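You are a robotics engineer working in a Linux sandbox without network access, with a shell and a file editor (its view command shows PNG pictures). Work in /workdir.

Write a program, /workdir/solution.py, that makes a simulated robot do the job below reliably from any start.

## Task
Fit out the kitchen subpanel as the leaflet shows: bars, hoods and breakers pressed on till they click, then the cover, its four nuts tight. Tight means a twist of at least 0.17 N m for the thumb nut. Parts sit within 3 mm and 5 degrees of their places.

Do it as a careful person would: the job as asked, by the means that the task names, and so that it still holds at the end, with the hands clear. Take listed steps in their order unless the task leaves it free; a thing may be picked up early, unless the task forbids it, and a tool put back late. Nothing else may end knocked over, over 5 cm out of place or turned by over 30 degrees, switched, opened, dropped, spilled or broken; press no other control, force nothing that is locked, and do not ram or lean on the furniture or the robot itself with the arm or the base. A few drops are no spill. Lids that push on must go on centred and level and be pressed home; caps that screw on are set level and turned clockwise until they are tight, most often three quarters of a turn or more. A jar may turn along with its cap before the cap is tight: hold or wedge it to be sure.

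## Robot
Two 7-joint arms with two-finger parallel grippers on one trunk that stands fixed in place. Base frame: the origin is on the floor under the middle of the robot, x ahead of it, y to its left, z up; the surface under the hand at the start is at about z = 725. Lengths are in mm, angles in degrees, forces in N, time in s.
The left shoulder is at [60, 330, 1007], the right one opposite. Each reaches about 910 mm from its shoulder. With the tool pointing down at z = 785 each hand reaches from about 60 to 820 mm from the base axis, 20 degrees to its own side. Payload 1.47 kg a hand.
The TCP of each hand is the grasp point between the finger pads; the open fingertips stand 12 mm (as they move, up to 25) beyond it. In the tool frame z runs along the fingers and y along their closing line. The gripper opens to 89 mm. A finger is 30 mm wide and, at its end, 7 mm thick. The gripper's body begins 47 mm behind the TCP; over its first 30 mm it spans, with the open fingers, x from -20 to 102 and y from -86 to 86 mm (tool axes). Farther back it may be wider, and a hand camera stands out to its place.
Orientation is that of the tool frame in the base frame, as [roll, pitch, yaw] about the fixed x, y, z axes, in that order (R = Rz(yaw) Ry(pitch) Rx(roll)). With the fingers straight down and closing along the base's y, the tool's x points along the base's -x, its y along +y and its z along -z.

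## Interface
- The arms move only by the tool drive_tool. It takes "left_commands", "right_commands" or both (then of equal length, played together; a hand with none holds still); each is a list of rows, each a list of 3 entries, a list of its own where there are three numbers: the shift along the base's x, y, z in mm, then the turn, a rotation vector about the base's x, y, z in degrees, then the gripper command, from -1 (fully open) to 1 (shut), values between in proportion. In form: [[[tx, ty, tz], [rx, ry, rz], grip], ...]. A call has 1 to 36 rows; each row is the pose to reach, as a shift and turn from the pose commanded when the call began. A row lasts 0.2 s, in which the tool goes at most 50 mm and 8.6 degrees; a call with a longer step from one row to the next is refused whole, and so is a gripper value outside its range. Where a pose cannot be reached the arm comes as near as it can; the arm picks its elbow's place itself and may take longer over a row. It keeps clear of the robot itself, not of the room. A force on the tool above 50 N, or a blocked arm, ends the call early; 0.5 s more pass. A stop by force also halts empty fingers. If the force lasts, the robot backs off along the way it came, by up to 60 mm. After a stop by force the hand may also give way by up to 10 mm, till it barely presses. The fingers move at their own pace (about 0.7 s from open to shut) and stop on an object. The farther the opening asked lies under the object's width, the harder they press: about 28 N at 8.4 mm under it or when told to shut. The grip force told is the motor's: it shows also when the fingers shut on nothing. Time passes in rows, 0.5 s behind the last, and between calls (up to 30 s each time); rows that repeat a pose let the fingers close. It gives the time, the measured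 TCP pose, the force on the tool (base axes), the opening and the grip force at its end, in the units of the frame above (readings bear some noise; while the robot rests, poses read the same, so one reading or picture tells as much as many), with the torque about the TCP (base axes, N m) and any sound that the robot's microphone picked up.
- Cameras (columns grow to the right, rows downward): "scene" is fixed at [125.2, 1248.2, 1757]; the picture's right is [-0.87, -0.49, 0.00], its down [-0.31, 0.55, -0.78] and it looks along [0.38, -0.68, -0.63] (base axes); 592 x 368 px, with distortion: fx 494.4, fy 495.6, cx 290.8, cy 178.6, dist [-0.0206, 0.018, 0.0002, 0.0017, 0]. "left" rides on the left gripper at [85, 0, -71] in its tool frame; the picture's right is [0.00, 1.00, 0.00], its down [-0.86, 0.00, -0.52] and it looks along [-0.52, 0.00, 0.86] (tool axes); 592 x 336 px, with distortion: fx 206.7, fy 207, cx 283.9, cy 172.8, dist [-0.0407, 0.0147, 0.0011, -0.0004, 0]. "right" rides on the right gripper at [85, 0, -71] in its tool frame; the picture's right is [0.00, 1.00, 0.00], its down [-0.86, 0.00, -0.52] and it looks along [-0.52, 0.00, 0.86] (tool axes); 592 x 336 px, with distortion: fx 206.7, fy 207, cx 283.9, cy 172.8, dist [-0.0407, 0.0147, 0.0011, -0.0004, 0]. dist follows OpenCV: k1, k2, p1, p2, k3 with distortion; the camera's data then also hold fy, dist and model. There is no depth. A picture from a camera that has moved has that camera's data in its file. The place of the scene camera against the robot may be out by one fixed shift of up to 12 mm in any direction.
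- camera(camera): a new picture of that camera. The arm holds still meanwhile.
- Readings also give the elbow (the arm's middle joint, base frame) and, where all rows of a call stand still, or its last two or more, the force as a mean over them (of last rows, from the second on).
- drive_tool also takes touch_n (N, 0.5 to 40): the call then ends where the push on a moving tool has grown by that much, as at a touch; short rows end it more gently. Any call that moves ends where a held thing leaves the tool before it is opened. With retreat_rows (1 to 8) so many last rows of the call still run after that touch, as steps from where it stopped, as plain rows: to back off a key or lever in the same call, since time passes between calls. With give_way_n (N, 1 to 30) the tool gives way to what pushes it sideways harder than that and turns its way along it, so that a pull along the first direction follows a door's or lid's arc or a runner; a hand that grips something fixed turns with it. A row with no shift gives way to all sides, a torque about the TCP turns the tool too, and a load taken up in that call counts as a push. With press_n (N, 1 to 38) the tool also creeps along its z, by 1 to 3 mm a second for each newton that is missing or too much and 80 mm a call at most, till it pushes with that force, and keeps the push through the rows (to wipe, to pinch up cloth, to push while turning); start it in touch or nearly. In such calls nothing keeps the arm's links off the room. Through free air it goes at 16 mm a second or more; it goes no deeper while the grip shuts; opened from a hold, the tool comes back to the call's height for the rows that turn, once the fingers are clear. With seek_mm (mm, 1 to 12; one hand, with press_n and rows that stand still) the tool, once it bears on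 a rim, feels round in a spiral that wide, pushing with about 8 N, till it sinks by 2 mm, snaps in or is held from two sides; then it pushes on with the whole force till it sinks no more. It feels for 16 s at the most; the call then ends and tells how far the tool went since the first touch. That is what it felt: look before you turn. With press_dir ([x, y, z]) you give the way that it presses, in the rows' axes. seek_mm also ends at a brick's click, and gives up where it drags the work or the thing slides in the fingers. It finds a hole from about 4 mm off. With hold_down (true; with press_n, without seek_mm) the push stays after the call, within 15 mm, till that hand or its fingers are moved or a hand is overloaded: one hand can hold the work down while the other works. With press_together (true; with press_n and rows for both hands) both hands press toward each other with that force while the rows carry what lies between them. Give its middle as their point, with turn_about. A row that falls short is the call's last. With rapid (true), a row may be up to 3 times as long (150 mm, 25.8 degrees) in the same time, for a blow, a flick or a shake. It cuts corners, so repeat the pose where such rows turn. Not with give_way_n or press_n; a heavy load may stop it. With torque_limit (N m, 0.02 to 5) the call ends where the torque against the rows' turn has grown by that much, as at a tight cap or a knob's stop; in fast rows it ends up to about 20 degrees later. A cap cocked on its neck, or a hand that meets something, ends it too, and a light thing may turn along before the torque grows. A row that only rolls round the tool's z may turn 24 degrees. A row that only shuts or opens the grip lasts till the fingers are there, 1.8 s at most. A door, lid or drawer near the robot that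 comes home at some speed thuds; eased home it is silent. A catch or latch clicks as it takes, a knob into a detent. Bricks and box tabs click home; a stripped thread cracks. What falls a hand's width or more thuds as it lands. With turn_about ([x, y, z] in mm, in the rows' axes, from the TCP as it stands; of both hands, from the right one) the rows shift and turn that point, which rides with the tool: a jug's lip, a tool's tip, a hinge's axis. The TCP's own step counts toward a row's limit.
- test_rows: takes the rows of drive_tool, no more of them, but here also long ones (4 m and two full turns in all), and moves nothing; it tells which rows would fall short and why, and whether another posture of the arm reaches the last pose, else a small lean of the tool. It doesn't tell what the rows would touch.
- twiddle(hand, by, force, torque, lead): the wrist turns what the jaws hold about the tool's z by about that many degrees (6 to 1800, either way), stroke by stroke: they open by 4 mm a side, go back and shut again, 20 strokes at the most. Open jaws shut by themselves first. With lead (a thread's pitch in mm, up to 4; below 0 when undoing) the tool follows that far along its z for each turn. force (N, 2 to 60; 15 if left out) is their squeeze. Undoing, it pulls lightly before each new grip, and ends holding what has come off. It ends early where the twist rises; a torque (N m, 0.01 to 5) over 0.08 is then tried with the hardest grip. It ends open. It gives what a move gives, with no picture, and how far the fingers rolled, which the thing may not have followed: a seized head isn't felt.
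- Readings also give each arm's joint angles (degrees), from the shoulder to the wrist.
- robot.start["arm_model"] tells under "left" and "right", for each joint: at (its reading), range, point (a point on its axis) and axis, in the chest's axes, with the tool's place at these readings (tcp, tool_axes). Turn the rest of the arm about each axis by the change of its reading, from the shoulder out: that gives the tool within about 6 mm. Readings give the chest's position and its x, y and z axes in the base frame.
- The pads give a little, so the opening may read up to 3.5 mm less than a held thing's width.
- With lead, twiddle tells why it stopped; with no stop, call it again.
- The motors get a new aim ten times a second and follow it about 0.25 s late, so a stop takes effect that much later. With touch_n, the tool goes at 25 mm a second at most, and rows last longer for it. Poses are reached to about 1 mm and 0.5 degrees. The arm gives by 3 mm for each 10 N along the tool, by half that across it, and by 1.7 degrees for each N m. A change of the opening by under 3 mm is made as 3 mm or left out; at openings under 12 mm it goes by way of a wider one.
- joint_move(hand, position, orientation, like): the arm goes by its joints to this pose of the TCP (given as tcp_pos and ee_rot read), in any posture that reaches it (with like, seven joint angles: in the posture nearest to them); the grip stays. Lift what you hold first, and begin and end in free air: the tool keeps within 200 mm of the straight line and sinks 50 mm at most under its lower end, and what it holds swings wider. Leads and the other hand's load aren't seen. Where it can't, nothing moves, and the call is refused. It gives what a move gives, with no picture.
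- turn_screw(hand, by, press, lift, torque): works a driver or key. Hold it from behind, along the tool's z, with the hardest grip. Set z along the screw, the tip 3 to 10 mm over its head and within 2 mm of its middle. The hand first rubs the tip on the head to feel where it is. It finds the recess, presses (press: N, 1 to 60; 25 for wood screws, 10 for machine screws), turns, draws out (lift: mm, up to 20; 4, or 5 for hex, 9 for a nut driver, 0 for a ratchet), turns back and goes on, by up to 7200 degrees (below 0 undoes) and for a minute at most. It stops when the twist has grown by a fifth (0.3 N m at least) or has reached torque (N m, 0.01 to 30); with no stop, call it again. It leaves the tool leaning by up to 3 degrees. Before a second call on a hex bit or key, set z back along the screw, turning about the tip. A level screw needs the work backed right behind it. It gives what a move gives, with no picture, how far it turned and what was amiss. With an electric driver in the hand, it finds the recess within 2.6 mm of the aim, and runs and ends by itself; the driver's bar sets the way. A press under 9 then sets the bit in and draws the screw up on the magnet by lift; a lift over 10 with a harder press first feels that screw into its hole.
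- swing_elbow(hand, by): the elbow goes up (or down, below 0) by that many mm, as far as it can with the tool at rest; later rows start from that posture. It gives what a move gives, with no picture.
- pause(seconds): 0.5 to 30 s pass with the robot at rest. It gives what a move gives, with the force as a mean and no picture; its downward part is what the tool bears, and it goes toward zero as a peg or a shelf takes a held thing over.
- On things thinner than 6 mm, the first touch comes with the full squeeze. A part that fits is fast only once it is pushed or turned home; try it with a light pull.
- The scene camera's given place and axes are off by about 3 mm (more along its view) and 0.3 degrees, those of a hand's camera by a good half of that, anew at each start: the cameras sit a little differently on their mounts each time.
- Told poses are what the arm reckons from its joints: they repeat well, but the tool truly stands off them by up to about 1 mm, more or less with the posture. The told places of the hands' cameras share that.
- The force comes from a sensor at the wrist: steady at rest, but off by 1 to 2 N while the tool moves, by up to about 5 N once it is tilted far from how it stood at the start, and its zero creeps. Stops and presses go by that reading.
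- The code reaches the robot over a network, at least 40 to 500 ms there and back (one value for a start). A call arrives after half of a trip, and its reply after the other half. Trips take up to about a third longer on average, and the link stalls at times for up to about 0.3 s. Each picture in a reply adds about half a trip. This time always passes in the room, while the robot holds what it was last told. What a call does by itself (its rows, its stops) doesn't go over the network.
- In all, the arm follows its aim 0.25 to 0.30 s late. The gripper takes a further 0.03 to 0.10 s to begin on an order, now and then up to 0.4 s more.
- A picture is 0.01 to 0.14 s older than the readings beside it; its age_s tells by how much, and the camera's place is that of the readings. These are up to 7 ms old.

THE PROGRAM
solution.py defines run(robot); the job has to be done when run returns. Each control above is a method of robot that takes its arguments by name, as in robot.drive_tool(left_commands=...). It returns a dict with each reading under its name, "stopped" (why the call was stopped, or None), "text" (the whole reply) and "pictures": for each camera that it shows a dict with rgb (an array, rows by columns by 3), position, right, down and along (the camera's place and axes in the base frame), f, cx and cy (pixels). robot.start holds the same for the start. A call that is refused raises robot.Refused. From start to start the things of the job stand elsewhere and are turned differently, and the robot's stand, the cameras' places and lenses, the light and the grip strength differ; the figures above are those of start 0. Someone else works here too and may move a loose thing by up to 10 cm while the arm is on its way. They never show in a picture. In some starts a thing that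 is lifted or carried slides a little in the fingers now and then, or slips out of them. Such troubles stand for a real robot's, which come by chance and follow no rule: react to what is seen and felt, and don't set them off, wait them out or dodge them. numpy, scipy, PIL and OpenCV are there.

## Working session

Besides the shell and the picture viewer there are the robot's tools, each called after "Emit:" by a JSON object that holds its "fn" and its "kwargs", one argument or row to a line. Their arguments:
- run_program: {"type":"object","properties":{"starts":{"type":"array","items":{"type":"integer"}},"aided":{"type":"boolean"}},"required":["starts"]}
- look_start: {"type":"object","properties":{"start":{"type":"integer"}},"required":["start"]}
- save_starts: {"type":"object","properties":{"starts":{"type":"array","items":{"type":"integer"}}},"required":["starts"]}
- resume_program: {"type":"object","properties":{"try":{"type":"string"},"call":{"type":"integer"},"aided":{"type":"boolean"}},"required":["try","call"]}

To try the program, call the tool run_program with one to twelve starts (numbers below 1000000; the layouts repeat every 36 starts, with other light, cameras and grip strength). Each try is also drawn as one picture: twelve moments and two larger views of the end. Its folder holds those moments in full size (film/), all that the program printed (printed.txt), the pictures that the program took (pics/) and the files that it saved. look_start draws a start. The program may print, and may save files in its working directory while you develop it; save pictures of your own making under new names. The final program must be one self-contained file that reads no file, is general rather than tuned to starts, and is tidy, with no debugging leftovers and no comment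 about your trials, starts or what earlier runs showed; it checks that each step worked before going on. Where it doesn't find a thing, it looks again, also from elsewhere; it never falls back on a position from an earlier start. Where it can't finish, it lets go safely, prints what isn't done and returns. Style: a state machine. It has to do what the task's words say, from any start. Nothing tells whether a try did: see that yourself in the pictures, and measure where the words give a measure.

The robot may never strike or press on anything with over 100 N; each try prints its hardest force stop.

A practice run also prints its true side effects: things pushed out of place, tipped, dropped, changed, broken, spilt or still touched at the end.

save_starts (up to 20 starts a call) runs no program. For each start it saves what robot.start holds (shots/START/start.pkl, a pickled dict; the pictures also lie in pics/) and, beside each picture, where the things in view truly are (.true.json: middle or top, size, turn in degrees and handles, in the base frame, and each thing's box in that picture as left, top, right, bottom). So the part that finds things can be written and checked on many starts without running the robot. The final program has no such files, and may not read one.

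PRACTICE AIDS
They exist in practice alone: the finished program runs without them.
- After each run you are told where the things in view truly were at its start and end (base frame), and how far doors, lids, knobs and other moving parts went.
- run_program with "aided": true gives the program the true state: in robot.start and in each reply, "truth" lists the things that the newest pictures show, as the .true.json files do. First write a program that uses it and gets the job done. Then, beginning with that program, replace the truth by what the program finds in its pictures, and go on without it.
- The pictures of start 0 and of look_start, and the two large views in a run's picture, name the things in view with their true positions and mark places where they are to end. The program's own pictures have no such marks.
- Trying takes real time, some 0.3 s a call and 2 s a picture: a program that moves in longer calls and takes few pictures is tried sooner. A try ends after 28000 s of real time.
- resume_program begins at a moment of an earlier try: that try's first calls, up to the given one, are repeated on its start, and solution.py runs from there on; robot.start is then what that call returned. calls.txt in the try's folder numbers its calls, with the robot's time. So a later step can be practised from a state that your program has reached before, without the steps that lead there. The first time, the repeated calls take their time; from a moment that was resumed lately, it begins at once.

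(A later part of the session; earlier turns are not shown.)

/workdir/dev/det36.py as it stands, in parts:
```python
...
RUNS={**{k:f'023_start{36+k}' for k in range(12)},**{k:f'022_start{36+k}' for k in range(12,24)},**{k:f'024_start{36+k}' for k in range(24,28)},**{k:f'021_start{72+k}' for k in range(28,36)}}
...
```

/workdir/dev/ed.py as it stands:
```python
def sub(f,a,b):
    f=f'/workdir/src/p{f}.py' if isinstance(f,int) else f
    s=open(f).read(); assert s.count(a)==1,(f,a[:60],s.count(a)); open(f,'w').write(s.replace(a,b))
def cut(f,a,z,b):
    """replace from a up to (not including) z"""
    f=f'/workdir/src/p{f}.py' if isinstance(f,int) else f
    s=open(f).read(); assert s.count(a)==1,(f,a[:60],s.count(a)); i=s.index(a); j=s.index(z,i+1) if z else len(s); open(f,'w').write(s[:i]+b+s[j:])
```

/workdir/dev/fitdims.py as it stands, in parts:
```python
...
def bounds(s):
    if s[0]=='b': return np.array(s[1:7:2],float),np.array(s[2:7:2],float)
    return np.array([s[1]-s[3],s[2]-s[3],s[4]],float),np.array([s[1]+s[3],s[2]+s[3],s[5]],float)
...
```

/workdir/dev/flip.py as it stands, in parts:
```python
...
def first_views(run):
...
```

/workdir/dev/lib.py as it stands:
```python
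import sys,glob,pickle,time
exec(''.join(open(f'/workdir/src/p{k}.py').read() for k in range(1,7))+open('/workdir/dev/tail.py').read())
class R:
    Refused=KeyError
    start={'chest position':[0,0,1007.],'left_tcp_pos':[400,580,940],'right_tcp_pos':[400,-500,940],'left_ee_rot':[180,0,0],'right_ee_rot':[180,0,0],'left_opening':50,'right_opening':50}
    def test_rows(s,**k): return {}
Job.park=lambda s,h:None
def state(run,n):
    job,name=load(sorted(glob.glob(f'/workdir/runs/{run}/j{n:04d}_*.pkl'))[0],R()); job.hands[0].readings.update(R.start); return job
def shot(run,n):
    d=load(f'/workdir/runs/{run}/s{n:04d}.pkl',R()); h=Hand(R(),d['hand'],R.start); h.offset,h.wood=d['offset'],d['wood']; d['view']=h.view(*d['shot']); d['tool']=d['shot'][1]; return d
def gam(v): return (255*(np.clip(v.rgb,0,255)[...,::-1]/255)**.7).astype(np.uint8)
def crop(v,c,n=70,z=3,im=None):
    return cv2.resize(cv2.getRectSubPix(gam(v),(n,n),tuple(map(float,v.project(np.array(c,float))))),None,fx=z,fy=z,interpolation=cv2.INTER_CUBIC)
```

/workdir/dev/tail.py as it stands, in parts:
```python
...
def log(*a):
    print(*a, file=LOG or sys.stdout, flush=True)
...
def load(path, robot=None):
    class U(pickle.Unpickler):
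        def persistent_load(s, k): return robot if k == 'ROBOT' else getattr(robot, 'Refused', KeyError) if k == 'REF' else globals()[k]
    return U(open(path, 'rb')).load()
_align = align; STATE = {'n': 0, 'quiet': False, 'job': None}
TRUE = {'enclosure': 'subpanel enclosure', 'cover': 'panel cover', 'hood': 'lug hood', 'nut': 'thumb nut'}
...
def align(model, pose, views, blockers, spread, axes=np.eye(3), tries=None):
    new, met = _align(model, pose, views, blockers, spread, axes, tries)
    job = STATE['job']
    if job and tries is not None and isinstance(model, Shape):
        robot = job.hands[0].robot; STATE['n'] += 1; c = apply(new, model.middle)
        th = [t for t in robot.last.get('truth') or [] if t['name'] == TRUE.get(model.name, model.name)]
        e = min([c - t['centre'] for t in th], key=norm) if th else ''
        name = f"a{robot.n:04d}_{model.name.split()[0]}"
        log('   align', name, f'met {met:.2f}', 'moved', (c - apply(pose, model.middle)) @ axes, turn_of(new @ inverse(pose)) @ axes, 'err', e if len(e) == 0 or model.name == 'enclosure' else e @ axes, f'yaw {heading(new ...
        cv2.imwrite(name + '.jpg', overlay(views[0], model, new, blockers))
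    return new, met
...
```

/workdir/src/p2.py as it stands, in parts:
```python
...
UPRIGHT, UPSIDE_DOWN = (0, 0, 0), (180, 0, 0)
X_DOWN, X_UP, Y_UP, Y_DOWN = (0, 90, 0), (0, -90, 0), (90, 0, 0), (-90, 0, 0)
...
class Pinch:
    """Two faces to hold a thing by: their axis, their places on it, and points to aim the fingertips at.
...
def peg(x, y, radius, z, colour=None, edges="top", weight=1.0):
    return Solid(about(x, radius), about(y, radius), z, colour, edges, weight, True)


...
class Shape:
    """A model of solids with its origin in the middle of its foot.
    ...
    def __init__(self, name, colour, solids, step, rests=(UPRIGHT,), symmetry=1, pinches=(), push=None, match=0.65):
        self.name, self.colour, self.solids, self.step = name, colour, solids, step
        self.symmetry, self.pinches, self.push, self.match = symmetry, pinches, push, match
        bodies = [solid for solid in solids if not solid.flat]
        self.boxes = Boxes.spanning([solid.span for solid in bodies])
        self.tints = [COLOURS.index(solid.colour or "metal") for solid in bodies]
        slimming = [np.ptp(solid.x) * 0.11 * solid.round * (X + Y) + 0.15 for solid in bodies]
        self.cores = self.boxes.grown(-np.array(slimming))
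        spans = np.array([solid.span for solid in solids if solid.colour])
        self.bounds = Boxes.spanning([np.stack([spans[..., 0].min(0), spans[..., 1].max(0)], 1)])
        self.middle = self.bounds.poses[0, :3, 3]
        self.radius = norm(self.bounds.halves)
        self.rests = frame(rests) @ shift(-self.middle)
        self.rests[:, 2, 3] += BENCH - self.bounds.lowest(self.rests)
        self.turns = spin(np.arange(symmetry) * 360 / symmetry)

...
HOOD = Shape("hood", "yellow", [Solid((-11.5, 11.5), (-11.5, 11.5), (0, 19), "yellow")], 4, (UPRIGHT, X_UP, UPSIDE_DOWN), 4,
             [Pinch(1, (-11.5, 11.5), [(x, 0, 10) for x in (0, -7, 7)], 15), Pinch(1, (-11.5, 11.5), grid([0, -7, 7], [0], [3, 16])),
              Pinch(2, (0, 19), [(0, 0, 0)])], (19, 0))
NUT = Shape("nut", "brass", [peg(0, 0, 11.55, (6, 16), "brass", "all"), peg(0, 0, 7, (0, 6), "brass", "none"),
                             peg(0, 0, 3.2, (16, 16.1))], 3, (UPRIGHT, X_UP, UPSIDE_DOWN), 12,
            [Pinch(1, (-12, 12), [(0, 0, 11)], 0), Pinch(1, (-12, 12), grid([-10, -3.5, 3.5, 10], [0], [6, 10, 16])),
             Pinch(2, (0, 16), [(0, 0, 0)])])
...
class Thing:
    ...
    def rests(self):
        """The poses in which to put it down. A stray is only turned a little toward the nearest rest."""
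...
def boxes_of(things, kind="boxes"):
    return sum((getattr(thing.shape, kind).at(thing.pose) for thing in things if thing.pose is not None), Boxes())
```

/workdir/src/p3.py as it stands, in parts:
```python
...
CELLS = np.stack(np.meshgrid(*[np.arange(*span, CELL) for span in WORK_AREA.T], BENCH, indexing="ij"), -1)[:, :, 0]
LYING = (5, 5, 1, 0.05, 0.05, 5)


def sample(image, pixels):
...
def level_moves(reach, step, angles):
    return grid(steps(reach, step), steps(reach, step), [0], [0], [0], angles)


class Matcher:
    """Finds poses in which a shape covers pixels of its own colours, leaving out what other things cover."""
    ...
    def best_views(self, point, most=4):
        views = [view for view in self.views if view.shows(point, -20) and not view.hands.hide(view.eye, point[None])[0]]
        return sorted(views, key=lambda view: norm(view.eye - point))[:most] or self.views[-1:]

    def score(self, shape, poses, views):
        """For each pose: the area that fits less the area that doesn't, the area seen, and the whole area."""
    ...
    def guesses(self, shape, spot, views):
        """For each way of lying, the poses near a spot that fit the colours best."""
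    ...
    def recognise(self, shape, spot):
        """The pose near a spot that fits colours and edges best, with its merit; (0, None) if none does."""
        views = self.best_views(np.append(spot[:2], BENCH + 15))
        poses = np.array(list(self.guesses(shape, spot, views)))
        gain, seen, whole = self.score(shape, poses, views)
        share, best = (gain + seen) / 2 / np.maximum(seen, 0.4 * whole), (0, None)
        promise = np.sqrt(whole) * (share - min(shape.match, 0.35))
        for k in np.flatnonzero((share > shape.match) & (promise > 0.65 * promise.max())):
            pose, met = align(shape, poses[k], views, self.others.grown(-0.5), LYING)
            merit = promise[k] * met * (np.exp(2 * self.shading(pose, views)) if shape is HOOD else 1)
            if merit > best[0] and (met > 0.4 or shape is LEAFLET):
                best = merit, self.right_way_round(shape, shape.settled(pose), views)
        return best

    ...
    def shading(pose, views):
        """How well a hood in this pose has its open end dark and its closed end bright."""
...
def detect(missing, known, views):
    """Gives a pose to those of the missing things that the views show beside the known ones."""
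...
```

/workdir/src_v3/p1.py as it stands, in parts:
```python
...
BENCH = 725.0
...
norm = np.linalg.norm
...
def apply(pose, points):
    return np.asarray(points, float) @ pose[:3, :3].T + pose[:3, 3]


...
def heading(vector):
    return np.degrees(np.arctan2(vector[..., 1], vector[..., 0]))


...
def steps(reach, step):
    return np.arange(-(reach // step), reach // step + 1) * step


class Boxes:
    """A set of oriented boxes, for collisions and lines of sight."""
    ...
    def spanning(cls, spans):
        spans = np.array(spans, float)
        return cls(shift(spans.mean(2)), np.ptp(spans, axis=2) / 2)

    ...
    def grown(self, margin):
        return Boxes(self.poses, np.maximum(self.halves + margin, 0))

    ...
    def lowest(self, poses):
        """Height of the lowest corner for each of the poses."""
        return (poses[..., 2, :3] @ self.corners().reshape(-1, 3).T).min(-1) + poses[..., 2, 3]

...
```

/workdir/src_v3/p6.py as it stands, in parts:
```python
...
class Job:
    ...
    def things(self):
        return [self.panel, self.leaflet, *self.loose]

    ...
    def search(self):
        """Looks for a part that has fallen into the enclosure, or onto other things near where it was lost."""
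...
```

View /workdir/v/t.png

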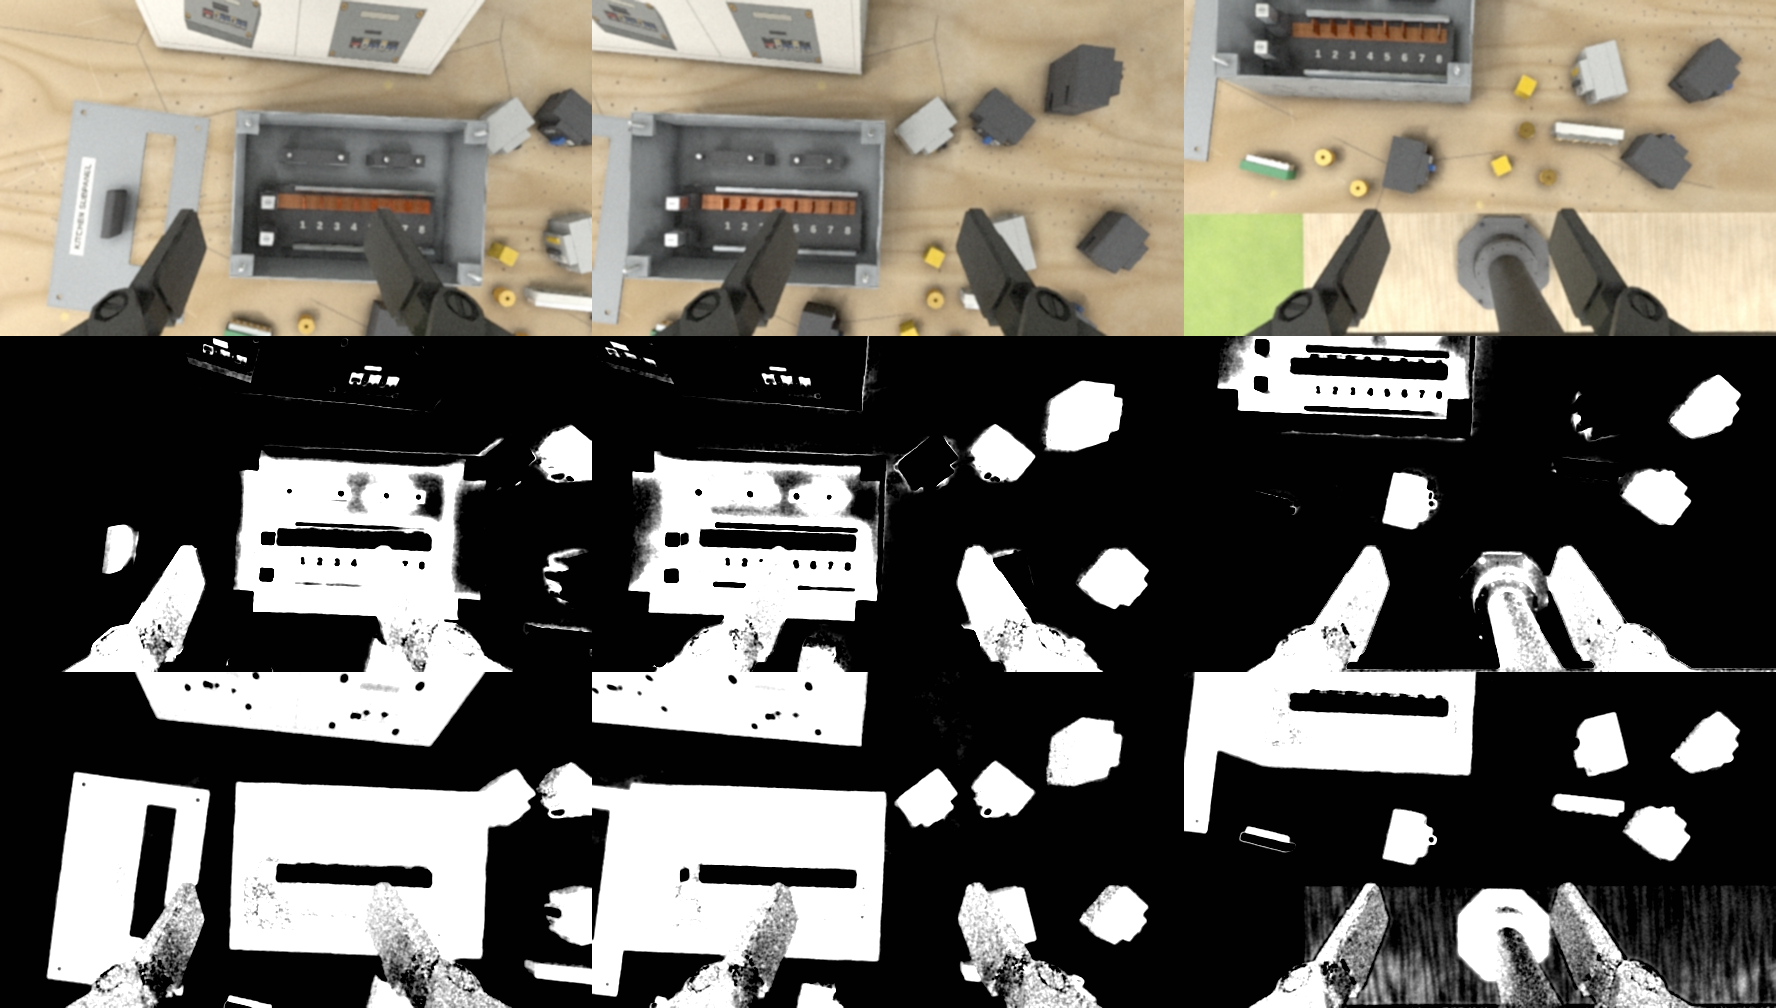

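```bash
cd /workdir && export OMP_NUM_THREADS=1 OPENBLAS_NUM_THREADS=1; PYTHONPATH=dev python3 - <<'EOF'
from ed import *
sub(3,'''            pose, met = align(shape, poses[k], views, self.others.grown(-0.5), LYING)
''','''            tries = level_moves(9, 1.5, steps(1, 1)) if shape.radius > 100 else None
            pose, met = align(shape, poses[k], views, self.others.grown(-0.5), LYING, tries=tries)
''')
sub('/workdir/dev/tail.py',"if job and tries is not None and isinstance(model, Shape):","if job and tries is not None and isinstance(model, Shape) and len(views) == 1:")
EOF
cat > /tmp/t.py <<'EOF'
exec(open('/workdir/dev/det36.py').read().split("if __name__=='__main__':\n  for k")[0])
rows=[]
for k in (4,10,14):
    job,views,ds=first_views(RUNS[k]); detect([job.panel], [], views); detect(job.things[1:], [job.panel], views)
    th=list({(t['name'],tuple(t['centre'])):t for d in ds for t in d['truth'] or []}.values())
    nuts=[t for t in job.loose if t.shape is NUT]
    print(k,[t['centre'] for t in th if t['name']=='thumb nut'],[(t.middle,t.pose[2,:3]) for t in nuts if t.pose is not None])
    bad=[t.middle for t in nuts if t.pose is not None and t.pose[2,2]<.9]+[np.array(x['centre']) for x in th if x['name']=='thumb nut' and min(norm(t.middle-x['centre']) for t in nuts if t.pose is not None)>10]
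    m=Matcher(views,boxes_of(t for t in job.things if t.shape is not NUT)); S=NUT
    for spot in bad:
        vs=m.best_views(np.append(spot[:2],BENCH+15)); poses=np.array(list(m.guesses(S,spot,vs)))
        g,s,w=m.score(S,poses,vs); print(spot,[(apply(p,S.middle),p[2,:3]) for p in poses],((g+s)/2/np.maximum(s,.4*w)*100),[round(_align(S,p,vs,Boxes(),LYING)[1],2) for p in poses])
        rows.append(np.hstack([crop(v,spot,40,6) for v in (vs*4)[:4]]))
cv2.imwrite('/workdir/v/t.png',np.vstack(rows))
EOF
python3 /tmp/t.py; python3 dev/det36.py 1
```

```text
4 [[424.0, 289.0, 733.0], [419.0, 195.0, 733.0], [453.0, -88.0, 733.0]] [(array([419.4, 195.6, 733. ]), array([0., 0., 1.])), (array([454.2, -88.3, 733. ]), array([0., 0., 1.])), (array([425.1, 290.3, 733. ]), array([0., 0., 1.])), (array([ 448.4, -142.7,  736.5]), array([1., 0., 0.]))]
[ 448.4 -142.7  736.5] [(array([ 449.9, -147.9,  733. ]), array([0., 0., 1.])), (array([ 449.9, -145.7,  736.5]), array([1., 0., 0.])), (array([ 448.4, -147.9,  736.5]), array([1., 0., 0.])), (array([ 449.2, -148.7,  733. ]), array([ 0.,  0., -1.])), (array([ 449.2, -148.7,  733. ]), array([ 0.,  0., -1.]))] [88.2 86.6 86.8 85.6 85.4] [np.float64(0.39), np.float64(0.48), np.float64(0.47), np.float64(0.38), np.float64(0.38)]
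10 [[485.0, 289.0, 733.0], [431.0, 280.0, 733.0], [444.0, 66.0, 733.0]] [(array([485.1, 289.3, 733. ]), array([0., 0., 1.])), (array([484.7, 239.2, 733. ]), array([0., 0., 1.])), (array([431.2, 281.3, 733. ]), array([0., 0., 1.]))]
[444.  66. 733.] [(array([443.2,  66.8, 733. ]), array([0., 0., 1.])), (array([442.5,  64.5, 736.6]), array([1., 0., 0.])), (array([442.5,  68.2, 736.5]), array([1., 0., 0.])), (array([444. ,  66.8, 733. ]), array([ 0.,  0., -1.])), (array([443.2,  66.8, 733. ]), array([ 0.,  0., -1.]))] [87.3 86.3 85.7 82.8 82.9] [np.float64(0.37), np.float64(0.36), np.float64(0.35), np.float64(0.36), np.float64(0.37)]
14 [[499.0, 420.0, 733.0], [448.0, 433.0, 733.0], [499.0, 210.0, 733.0]] [(array([447.3, 435.1, 733. ]), array([0., 0., 1.])), (array([498.2, 421.7, 733. ]), array([0., 0., 1.])), (array([ 642.4, -170.4,  733. ]), array([0., 0., 1.])), (array([499.4, 214. , 733. ]), array([-0., -0., -1.]))]
[499.4 214.  733. ] [(array([498.6, 211. , 733. ]), array([0., 0., 1.])), (array([497.1, 210.3, 736.6]), array([1., 0., 0.])), (array([500.1, 210.3, 736.5]), array([1., 0., 0.])), (array([498.6, 211.8, 733. ]), array([ 0.,  0., -1.])), (array([498.6, 211.8, 733. ]), array([ 0.,  0., -1.]))] [90.4 90.3 90.8 88.2 88.4] [np.float64(0.55), np.float64(0.34), np.float64(0.36), np.float64(0.5), np.float64(0.52)]
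1 10s worst 1.4 
```

View /workdir/v/t.png

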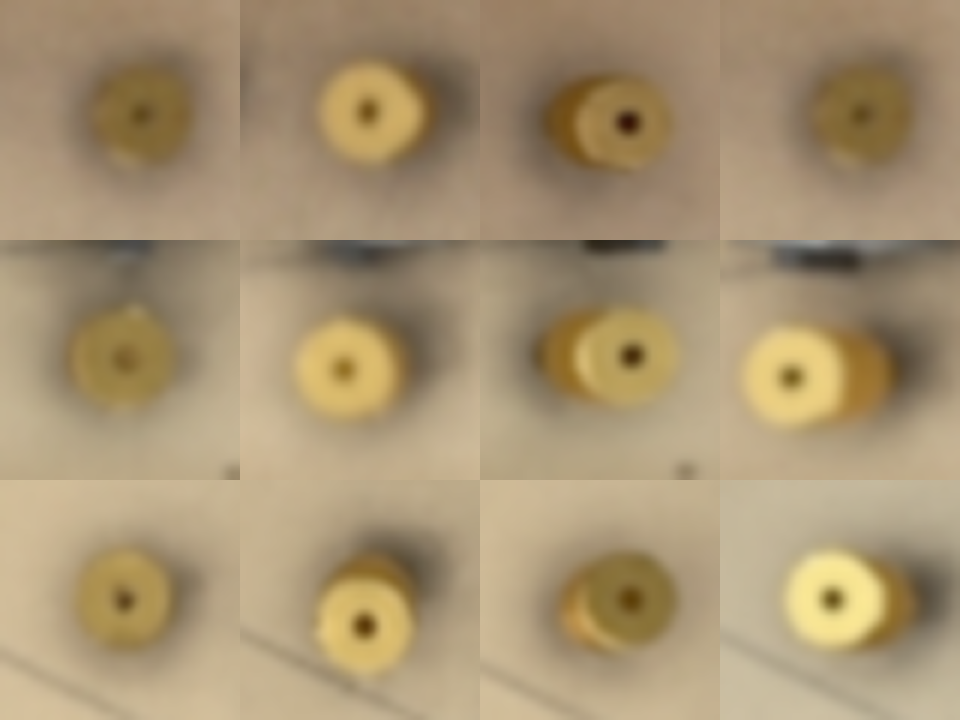

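```bash
cd /workdir && export OMP_NUM_THREADS=1 OPENBLAS_NUM_THREADS=1; cat > dev/small.py <<'EOF'
"""Data set of dropped nuts and hoods: survey views, close views and truth."""
exec(open('/workdir/dev/lib.py').read())
import re
def cases(run):
    L=open(f'/workdir/runs/{run}/log.txt').read(); a=int(re.search(r'SECOND (\d+)',L)[1]); b=int(re.search(r'CLOSE (\d+)',L)[1])
    ns=[int(p[-8:-4]) for p in sorted(glob.glob(f'/workdir/runs/{run}/s0*.pkl'))]
    survey=[shot(run,n) for n in ns if a<n<=b][:10]
    job,_=load(f'/workdir/runs/{run}/second.pkl',R()); marks=[(int(m[1]),m[2],np.array(eval(m[3]))) for m in re.finditer(r'THING (\d+) (\w+) (\[.*\])',L)]
    out=[]
    for (n,name,at),nx in zip(marks,[m[0] for m in marks[1:]]+[9999]):
        close=[shot(run,k) for k in ns if n<k<=nx]
        th=[t for d in close for t in d['truth'] if t['name']==TRUE[name] and norm(t['centre']-at)<25]
        thing=min(job.loose,key=lambda t:1e3 if t.pose is None else norm(t.middle-at))
        out.append(dict(thing=thing,close=close,truth=th[0] if th else None,others=[t for t in job.things if t is not thing]))
    return job,survey,out
RUNS=[f'022_start{k}' for k in range(49,60)]
def tilt(p): return np.degrees(np.arccos(np.clip(p[2,2],-1,1)))
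EOF
cat > /tmp/t.py <<'EOF'
exec(open('/workdir/dev/small.py').read())
rows=[]
for run in RUNS:
    job,survey,cs=cases(run); print(run,len(job.missing),end=': ')
    for c in cs:
        t=c['truth']; print(c['thing'].shape.name[0],f"{tilt(c['thing'].pose):.0f}/",t and f"{t['tilt']},{t['centre'][2]-725:.0f}",len(c['close']),end=' | ')
        if t and t['tilt']>5 and c['thing'].shape is NUT and len(c['close'])==3: rows.append((t['tilt'],np.hstack([crop(d['view'],t['centre'],56,3) for d in c['close']])))
    print()
rows=[r for _,r in sorted(rows,key=lambda r:r[0])]; rows+=[rows[0]*0]*(-len(rows)%3)
cv2.imwrite('/workdir/v/t.png',np.vstack([np.hstack(rows[k:k+3]) for k in range(0,len(rows),3)]))
EOF
python3 /tmp/t.py
```

```text
022_start49 0: h 90/ 90,11 3 | h 180/ 180,9 3 | n 0/ 0,8 3 | n 90/ None 3 | n 90/ 90,12 3 | n 180/ 180,8 3 | 
022_start50 0: h 0/ 0,9 3 | h 90/ 90,11 3 | n 0/ 0,8 3 | n 0/ 0,8 3 | n 0/ None 3 | n 180/ 50,10 3 | 
022_start51 0: h 90/ 90,11 3 | h 90/ 90,11 3 | n 0/ None 3 | n 0/ 0,8 3 | n 0/ 0,8 3 | n 180/ 50,10 3 | 
022_start52 0: h 90/ 90,11 3 | h 180/ 180,9 3 | n 0/ 0,8 3 | n 0/ 0,8 3 | n 90/ None 3 | n 90/ 90,12 3 | 
022_start53 0: h 90/ 90,11 3 | h 90/ 90,11 3 | n 0/ None 3 | n 0/ 0,8 3 | n 90/ 90,12 3 | n 180/ 180,8 3 | 
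022_start54 1: h 0/ 0,9 3 | h 90/ 90,11 3 | n 0/ 0,8 3 | n 180/ 180,8 3 | n 90/ None 3 | 
022_start55 0: h 0/ None 3 | h 180/ None 3 | n 0/ None 3 | n 0/ None 3 | n 90/ None 3 | n 90/ None 3 | 
022_start56 0: h 180/ 180,9 3 | h 0/ 0,9 3 | n 180/ 180,8 3 | n 180/ None 3 | n 90/ 90,12 3 | n 0/ 50,10 3 | 
022_start57 0: h 90/ 90,11 3 | h 90/ 90,11 3 | n 180/ 180,8 3 | n 90/ 90,12 3 | n 90/ None 3 | n 90/ 50,10 3 | 
022_start58 0: h 90/ 90,11 3 | h 90/ 90,11 3 | n 0/ 0,8 3 | n 0/ 0,8 3 | n 180/ 180,8 3 | n 90/ None 3 | 
022_start59 0: h 180/ None 3 | h 180/ None 3 | n 0/ None 3 | n 90/ None 3 | n 90/ None 3 | n 90/ None 3 | 
```

View /workdir/v/t.png

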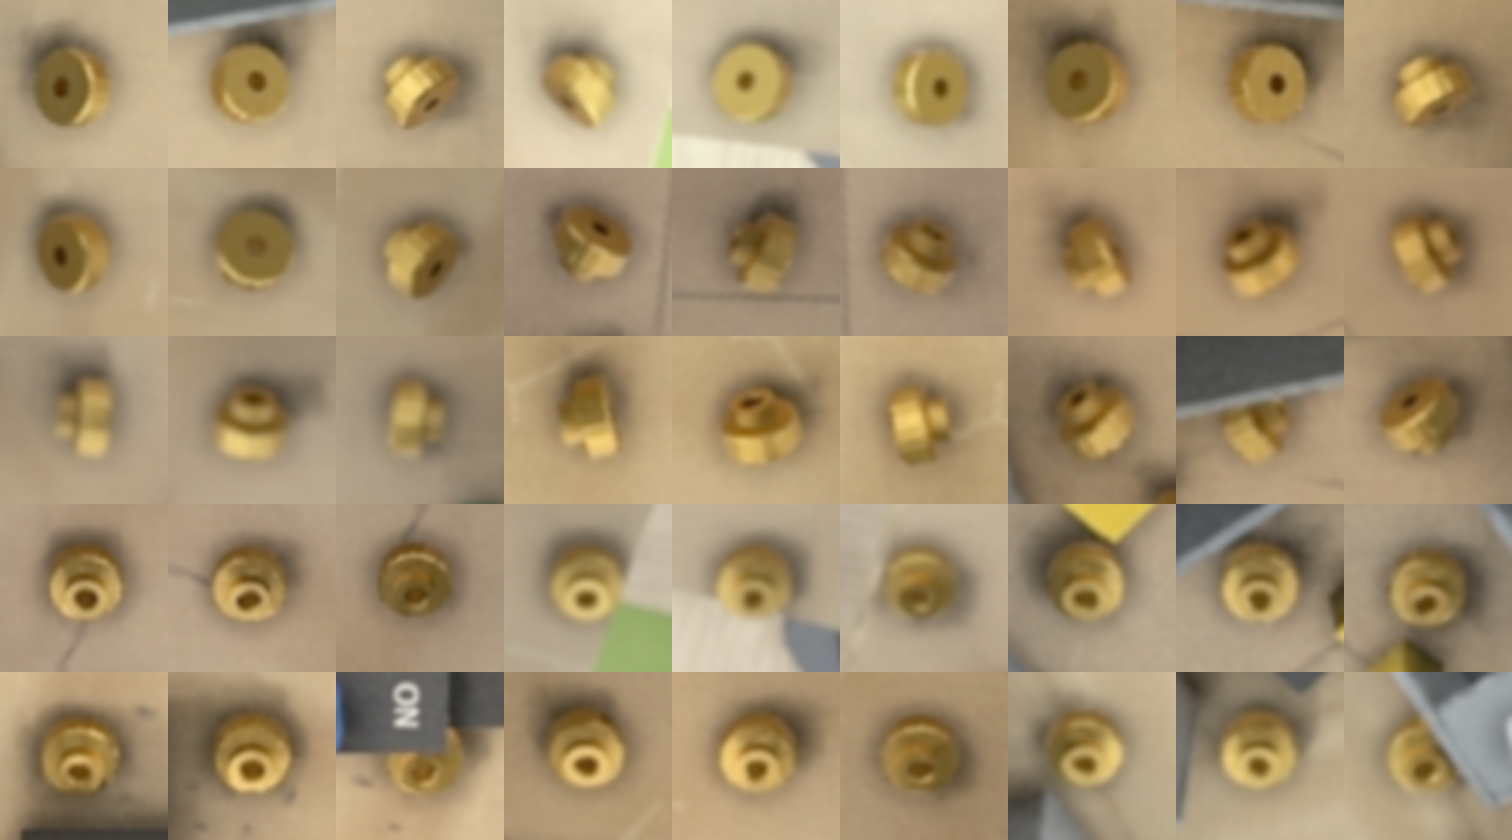

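```bash
cd /workdir && export OMP_NUM_THREADS=1 OPENBLAS_NUM_THREADS=1; PYTHONPATH=dev python3 - <<'EOF'
from ed import *
sub(2,"self.rests[:, 2, 3] += BENCH - self.bounds.lowest(self.rests)","self.rests[:, 2, 3] += BENCH - Boxes.spanning(spans).lowest(self.rests)")
cut(2,'NUT = Shape("nut"','            [Pinch(1, (-12, 12), [(0, 0, 11)], 0)','''NUT = Shape("nut", "brass", [peg(0, 0, 11.55, (6, 16), "brass", "all"), peg(0, 0, 7, (0, 6), "brass", "all"),
                             peg(0, 0, 3.2, (16, 16.1)), peg(0, 0, 3.2, (-0.1, 0))],
            3, (UPRIGHT, (0, -50, 0), X_UP, UPSIDE_DOWN), 12,
''')
EOF
cat > /tmp/t.py <<'EOF'
exec(open('/workdir/dev/small.py').read())
def table(S,spot,views,others,each):
    m=Matcher(views,boxes_of(others)); vs=m.best_views(np.append(spot[:2],BENCH+15)); poses=np.array(list(m.guesses(S,spot,vs)))
    g,s,w=m.score(S,poses,vs); share=(g+s)/2/np.maximum(s,.4*w); out={}
    for p,sh,ww in zip(poses,share,w):
        q,met=_align(S,p,vs,m.others.grown(-.5),LYING)
        if each: met=np.mean([_align(S,q,[v],m.others.grown(-.5),(2,2,1,.05,.05,.05))[1] for v in vs])
        k=round(tilt(p)); out[k]=max(out.get(k,(0,)),(round(met*100),round(sh*100)))
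    return out
for run in RUNS:
    job,survey,cs=cases(run)
    for c in cs:
        t=c['truth']; S=c['thing'].shape
        if S is not NUT: continue
        a=table(S,c['thing'].middle,[d['view'] for d in c['close']],c['others'],0)
        b=table(S,c['thing'].middle,[d['view'] for d in survey],c['others'],1)
        f=lambda o:f"{max(o,key=o.get):3d} "+' '.join(f'{v[0]}/{v[1]}' for v in o.values())
        print(run[-2:],t and t['tilt'],'\tclose',f(a),'\tsurvey',f(b),flush=True)
EOF
python3 /tmp/t.py
```

```text
49 0 	close   0 70/90 37/88 36/89 29/88 	survey   0 70/93 41/91 44/90 35/89
49 None 	close  90 35/75 38/77 57/85 38/71 	survey  90 51/82 45/82 64/86 35/75
49 90 	close  90 43/77 41/79 62/84 38/73 	survey  90 49/76 47/80 70/86 47/69
49 180 	close 180 47/73 47/76 43/74 63/87 	survey 180 53/83 50/83 49/82 64/88
50 0 	close   0 45/90 37/89 25/89 28/83 	survey   0 74/95 49/93 45/94 40/87
50 0 	close   0 40/90 34/88 24/89 25/82 	survey   0 77/94 50/91 43/92 36/84
50 None 	close   0 49/93 27/90 27/91 28/84 	survey   0 67/94 54/92 47/93 40/87
50 50 	close  50 33/84 52/89 38/88 37/79 	survey  50 57/82 74/87 44/86 48/82
51 None 	close   0 61/93 34/92 34/92 25/87 	survey   0 67/95 47/94 45/94 41/87
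51 0 	close   0 65/96 36/95 33/95 26/86 	survey   0 71/95 44/94 42/95 39/86
51 0 	close   0 55/95 37/94 32/94 18/85 	survey   0 64/95 49/94 39/94 35/89
51 50 	close  50 34/85 63/91 37/87 26/77 	survey  50 48/86 73/90 51/87 43/81
52 0 	close   0 60/91 34/89 32/88 18/84 	survey   0 72/94 52/92 46/92 41/88
52 0 	close   0 56/91 33/89 31/89 18/83 	survey   0 69/95 49/92 43/93 41/87
52 None 	close  90 41/74 38/75 49/81 36/65 	survey  90 46/80 52/83 61/89 45/72
52 90 	close  90 29/79 38/78 48/87 29/71 	survey  90 46/76 48/80 69/87 41/70
53 None 	close   0 57/88 32/86 31/88 30/87 	survey   0 68/93 42/91 35/92 42/84
53 0 	close   0 57/90 36/89 30/90 26/86 	survey   0 64/92 44/91 36/91 44/90
53 90 	close  90 36/76 36/78 47/92 37/74 	survey  90 42/76 39/76 58/91 42/73
53 180 	close 180 41/74 34/78 32/80 45/89 	survey   0 52/80 46/84 40/83 48/90
54 0 	close   0 51/92 35/90 33/90 21/85 	survey   0 67/93 40/92 42/91 34/88
54 180 	close 180 45/79 43/83 32/82 47/90 	survey 180 57/77 55/77 46/80 63/89
54 None 	close  90 40/77 41/80 47/86 41/71 	survey  90 48/81 47/81 72/89 36/75
55 None 	close   0 52/92 27/92 28/91 19/83 	survey   0 71/93 47/91 42/92 39/88
55 None 	close   0 51/85 35/86 29/85 26/75 	survey   0 73/90 48/88 44/89 41/81
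55 None 	close  90 36/78 36/81 52/86 29/71 	survey  90 50/78 58/83 67/80 47/70
55 None 	close  90 32/73 33/75 44/85 27/68 	survey  90 48/78 40/82 55/88 43/73
56 180 	close 180 48/86 37/88 39/86 53/91 	survey   0 63/81 46/79 49/83 61/90
56 None 	close 180 60/84 44/85 40/85 68/88 	survey 180 50/77 49/78 44/77 63/88
56 90 	close  90 39/75 39/76 58/85 37/67 	survey  90 48/79 53/81 61/85 41/74
56 50 	close  50 34/86 65/92 40/87 32/82 	survey   0 50/85 46/89 44/86 37/82
57 180 	close 180 47/78 43/81 37/80 61/89 	survey 180 51/80 53/82 47/81 58/90
57 90 	close  90 38/83 38/83 52/87 36/78 	survey  90 56/76 54/79 68/85 44/72
57 None 	close  90 42/79 40/82 50/86 33/74 	survey  90 43/77 46/79 60/86 40/71
57 50 	close  50 29/83 46/87 28/85 26/76 	survey  50 44/81 59/87 47/87 36/76
58 0 	close   0 39/92 25/90 27/91 32/88 	survey   0 73/95 48/93 43/92 47/90
58 0 	close   0 38/92 24/90 28/92 33/86 	survey   0 66/95 43/94 39/94 38/89
58 180 	close 180 42/77 38/81 33/80 45/90 	survey 180 44/70 48/74 51/76 58/87
58 None 	close  90 33/76 35/80 47/82 35/72 	survey  90 49/79 48/79 57/84 46/77
59 None 	close   0 56/89 36/88 33/88 25/79 	survey   0 78/93 53/91 46/92 55/85
59 None 	close  90 37/84 40/85 58/90 38/75 	survey  90 46/81 49/84 64/91 38/76
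59 None 	close  90 43/79 47/83 54/85 31/71 	survey  90 55/87 51/87 66/90 48/78
59 None 	close  90 41/82 42/83 61/89 40/72 	survey  90 47/78 50/79 62/89 44/71
```

```bash
cd /workdir && export OMP_NUM_THREADS=1 OPENBLAS_NUM_THREADS=1; PYTHONPATH=dev python3 - <<'EOF'
from ed import *
cut(3,'''            tries = level_moves(9, 1.5, steps(1, 1)) if shape.radius > 100 else None''','''            if merit > best[0]''','''            tries = level_moves(9, 1.5, steps(1, 1)) if shape.large else None
            pose, met = align(shape, poses[k], views, blockers, LYING, tries=tries)
            if shape.small:
                met = np.mean([align(shape, pose, [view], blockers, CAMERA_PLAY)[1] for view in views])
            merit = promise[k] * met * (np.exp(2 * self.shading(pose, views)) if shape is HOOD else 1)
''')
sub(3,'''        promise = np.sqrt(whole) * (share - min(shape.match, 0.35))
''','''        promise, blockers = np.sqrt(whole) * (share - shape.match * (1 if shape.small else 0.5)), self.others.grown(-0.5)
''')
sub(3,'''LYING = (5, 5, 1, 0.05, 0.05, 5)
''','''LYING = (5, 5, 1, 0.05, 0.05, 5)
CAMERA_PLAY = (2, 2, 1, 0.05, 0.05, 0.05)
''')
sub(2,'''        self.radius = norm(self.bounds.halves)
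''','''        self.radius = norm(self.bounds.halves)
        self.small, self.large = self.radius < 30, self.radius > 100
''')
EOF
grep -n "radius [<>]\|< .*radius <" src/*.py | cut -c1-170
cat > /tmp/t.py <<'EOF'
exec(open('/workdir/dev/small.py').read())
for run in RUNS[int(sys.argv[1])::2]:
    job,survey,cs=cases(run); out=[]
    for c in cs:
        t=c['truth']; S=c['thing'].shape; spot=c['thing'].middle
        def rec(ds):
            me,p=Matcher([d['view'] for d in ds],boxes_of(c['others'])).recognise(S,spot)
            return p
        ref=rec(c['close']); ps=[rec(survey)]+[rec([d]) for d in c['close']]
        f=lambda p:'None' if p is None else '.' if ref is not None and p[:3,2]@ref[:3,2]>.9 else f'{tilt(p):.0f}'
        out.append(f"{S.name[0]}{t['tilt'] if t else '?'}/{'None' if ref is None else round(tilt(ref))}: "+' '.join(map(f,ps)))
    print(run[-2:],' | '.join(out),flush=True)
EOF
(python3 /tmp/t.py 0 > /tmp/a.txt 2>&1 & python3 /tmp/t.py 1 > /tmp/b.txt 2>&1; wait); cat /tmp/a.txt /tmp/b.txt
```

```text
src/p2.py:93:        self.small, self.large = self.radius < 30, self.radius > 100
src/p2.py:113:        return Shape(self.name, part.colour if part.radius > 100 else self.colour, self.solids + solids, self.step)
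src/p3.py:208:        fits = cv2.GaussianBlur(fits, (0, 0), blur) - cv2.GaussianBlur(fits, (0, 0), 4 * blur) * (shape.radius < 100)
src/p3.py:274:    large = sorted((thing for thing in missing if thing.shape.radius > 100), key=lambda thing: -thing.shape.match)
src/p5.py:143:        if 30 < shape.radius < 100 and min([plan.cost for plan in plans], default=np.inf) > fit_cost.min() + 8:
src/p5.py:232:        passed = (upright < 0.9) & (shape.radius > 30)
src/p5.py:236:        return np.maximum(distance - 600, 0) / 12 + (1 - upright) * (3 if shape.radius > 30 else 20) + height / 15
src/p5.py:245:        for thing in filter(lambda thing: 30 < thing.shape.radius < 100, things):
src/p5.py:266:                      and other.shape.radius < 100 and other.shape.boxes.gap(other.pose, boxes_of(things), 60)[0] < 50]
src/p5.py:291:            cost += blocks[-1] * 50 + (gaps[-1] < 22) * 25 if thing.shape.radius < 100 else blocks[-1] * 300
src/p5.py:293:        return moves[best], [thing for thing, block in zip(others, blocks) if block[best] and thing.shape.radius < 100]
49 h90/90: 90 0 . . | h180/180: 90 . . 90 | n0/0: . . . . | n?/90: . . . . | n90/90: . . . . | n180/180: . . . .
51 h90/90: . . . . | h90/90: . 90 . . | n?/0: . . . . | n0/0: . . . . | n0/0: . . . . | n50/50: . . . .
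53 h90/90: 90 0 . . | h90/90: . 90 . . | n?/0: . . . . | n0/0: . 50 . . | n90/90: . . . . | n180/180: . . . .
55 h?/0: . . . . | h?/180: . . . . | n?/0: . . . . | n?/0: . . . . | n?/90: . . . . | n?/90: . . . .
57 h90/90: . . . . | h90/90: . . . . | n180/180: . . . 50 | n90/90: . . . . | n?/90: . . . . | n50/50: . . . .
59 h?/180: . . . 90 | h?/180: . . . . | n?/0: . . . . | n?/90: . 90 . . | n?/90: . 50 . . | n?/90: . . . .
50 h0/0: . . . . | h90/90: . . . 90 | n0/0: . . . . | n0/0: . . . . | n?/0: . . . . | n50/50: . . . .
52 h90/90: . . . . | h180/180: . . . . | n0/0: . . . . | n0/0: . . . . | n?/90: . . . . | n90/90: . . . 180
54 h0/0: . . . . | h90/90: . . 90 . | n0/0: . . . . | n180/180: . . . . | n?/90: . . . .
56 h180/180: . . . . | h0/0: . . . . | n180/180: . . . . | n?/180: . . . 50 | n90/90: . None . . | n50/50: . . . .
58 h90/90: . 90 . 90 | h90/90: 90 . 0 . | n0/0: . . . . | n0/0: . . . . | n180/180: . . . . | n?/90: . . 90 .
```

```bash
cd /workdir && export OMP_NUM_THREADS=1 OPENBLAS_NUM_THREADS=1; cat > /tmp/t.py <<'EOF'
exec(open('/workdir/dev/small.py').read())
def table(S,spot,views,others):
    m=Matcher(views,boxes_of(others)); vs=m.best_views(np.append(spot[:2],BENCH+15)); poses=np.array(list(m.guesses(S,spot,vs)))
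    g,s,w=m.score(S,poses,vs); share=(g+s)/2/np.maximum(s,.4*w); out=[]
    for p,sh,ww in zip(poses,share,w):
        q,met=_align(S,p,vs,m.others.grown(-.5),LYING)
        each=np.mean([_align(S,q,[v],m.others.grown(-.5),CAMERA_PLAY)[1] for v in vs])
        out.append(f"{tilt(p):.0f}{'@%.0f'%heading(q[:3,2]) if abs(p[2,2])<.5 else ''} m{met*100:.0f} e{each*100:.0f} s{sh*100:.0f} w{ww**.5:.0f} d{m.shading(q,vs)*100:.0f}")
    return ' | '.join(out),vs
rows=[]
for run in ['022_start49','022_start53','022_start58']:
    job,survey,cs=cases(run)
    for c in cs:
        t=c['truth']; S=c['thing'].shape
        if S is not HOOD: continue
        a,v1=table(S,c['thing'].middle,[d['view'] for d in c['close']],c['others']); b,v2=table(S,c['thing'].middle,[d['view'] for d in survey],c['others'])
        print(run[-2:],t['tilt'],t['yaw'],'\n  close',a,'\n  survey',b,flush=True)
        rows.append(np.hstack([crop(v,c['thing'].middle,60,3) for v in v1]+[crop(v,c['thing'].middle,45,4) for v in (v2*4)[:4]]))
cv2.imwrite('/workdir/v/t.png',np.vstack(rows))
EOF
python3 /tmp/t.py
```

```text
49 90 105.0 
  close 0 m48 e64 s84 w26 d14 | 90@-162 m75 e91 s88 w24 d11 | 90@18 m75 e91 s88 w24 d-11 | 180 m48 e64 s84 w26 d-14 | 180 m48 e64 s84 w26 d-14 
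  survey 0 m57 e69 s83 w27 d14 | 90@-164 m81 e84 s88 w26 d-9 | 90@16 m81 e84 s88 w26 d9 | 180 m57 e69 s83 w27 d-14 | 180 m57 e69 s83 w27 d-14
49 180 -97.0 
  close 0 m83 e90 s86 w26 d-14 | 90@81 m47 e81 s84 w25 d0 | 90@-99 m47 e81 s84 w25 d-0 | 180 m83 e90 s86 w26 d14 | 180 m83 e90 s86 w26 d14 
  survey 0 m68 e69 s80 w26 d-14 | 90@84 m59 e67 s83 w25 d11 | 90@-96 m59 e67 s83 w25 d-11 | 180 m68 e69 s80 w26 d14 | 180 m68 e69 s80 w26 d14
53 90 -163.0 
  close 0 m49 e66 s84 w26 d14 | 90@-163 m57 e85 s89 w25 d8 | 90@17 m57 e85 s89 w25 d-8 | 180 m49 e66 s84 w26 d-14 | 180 m49 e66 s84 w26 d-14 
  survey 0 m38 e43 s86 w25 d14 | 90@16 m80 e81 s90 w25 d0 | 90@-164 m80 e81 s90 w25 d0 | 180 m38 e43 s86 w25 d-14 | 180 m38 e43 s86 w25 d-14
53 90 -175.0 
  close 0 m38 e40 s81 w26 d14 | 90@-85 m53 e70 s85 w26 d1 | 90@95 m53 e70 s85 w26 d-1 | 180 m38 e40 s81 w26 d-14 | 180 m38 e40 s81 w26 d-14 
  survey 0 m47 e57 s87 w26 d14 | 90@-84 m68 e76 s90 w25 d2 | 90@96 m68 e76 s90 w25 d-2 | 180 m47 e57 s87 w26 d-14 | 180 m47 e57 s87 w26 d-14
58 90 -11.0 
  close 0 m56 e62 s84 w26 d14 | 90@177 m47 e58 s89 w24 d10 | 90@-3 m47 e58 s89 w24 d-10 | 180 m56 e62 s84 w26 d-14 | 180 m56 e62 s84 w26 d-14 
  survey 0 m53 e61 s86 w26 d14 | 90@169 m78 e84 s91 w25 d11 | 90@-11 m78 e84 s91 w25 d-11 | 180 m53 e61 s86 w26 d-14 | 180 m53 e61 s86 w26 d-14
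58 90 -87.0 
  close 0 m43 e56 s82 w26 d14 | 90@4 m48 e76 s86 w25 d-9 | 90@-176 m48 e76 s86 w25 d9 | 180 m43 e56 s82 w26 d-14 | 180 m43 e56 s82 w26 d-14 
  survey 0 m47 e55 s82 w27 d14 | 90@3 m72 e73 s87 w26 d1 | 90@-177 m72 e73 s87 w26 d-1 | 180 m46 e56 s82 w27 d-14 | 180 m46 e56 s82 w27 d-14
```

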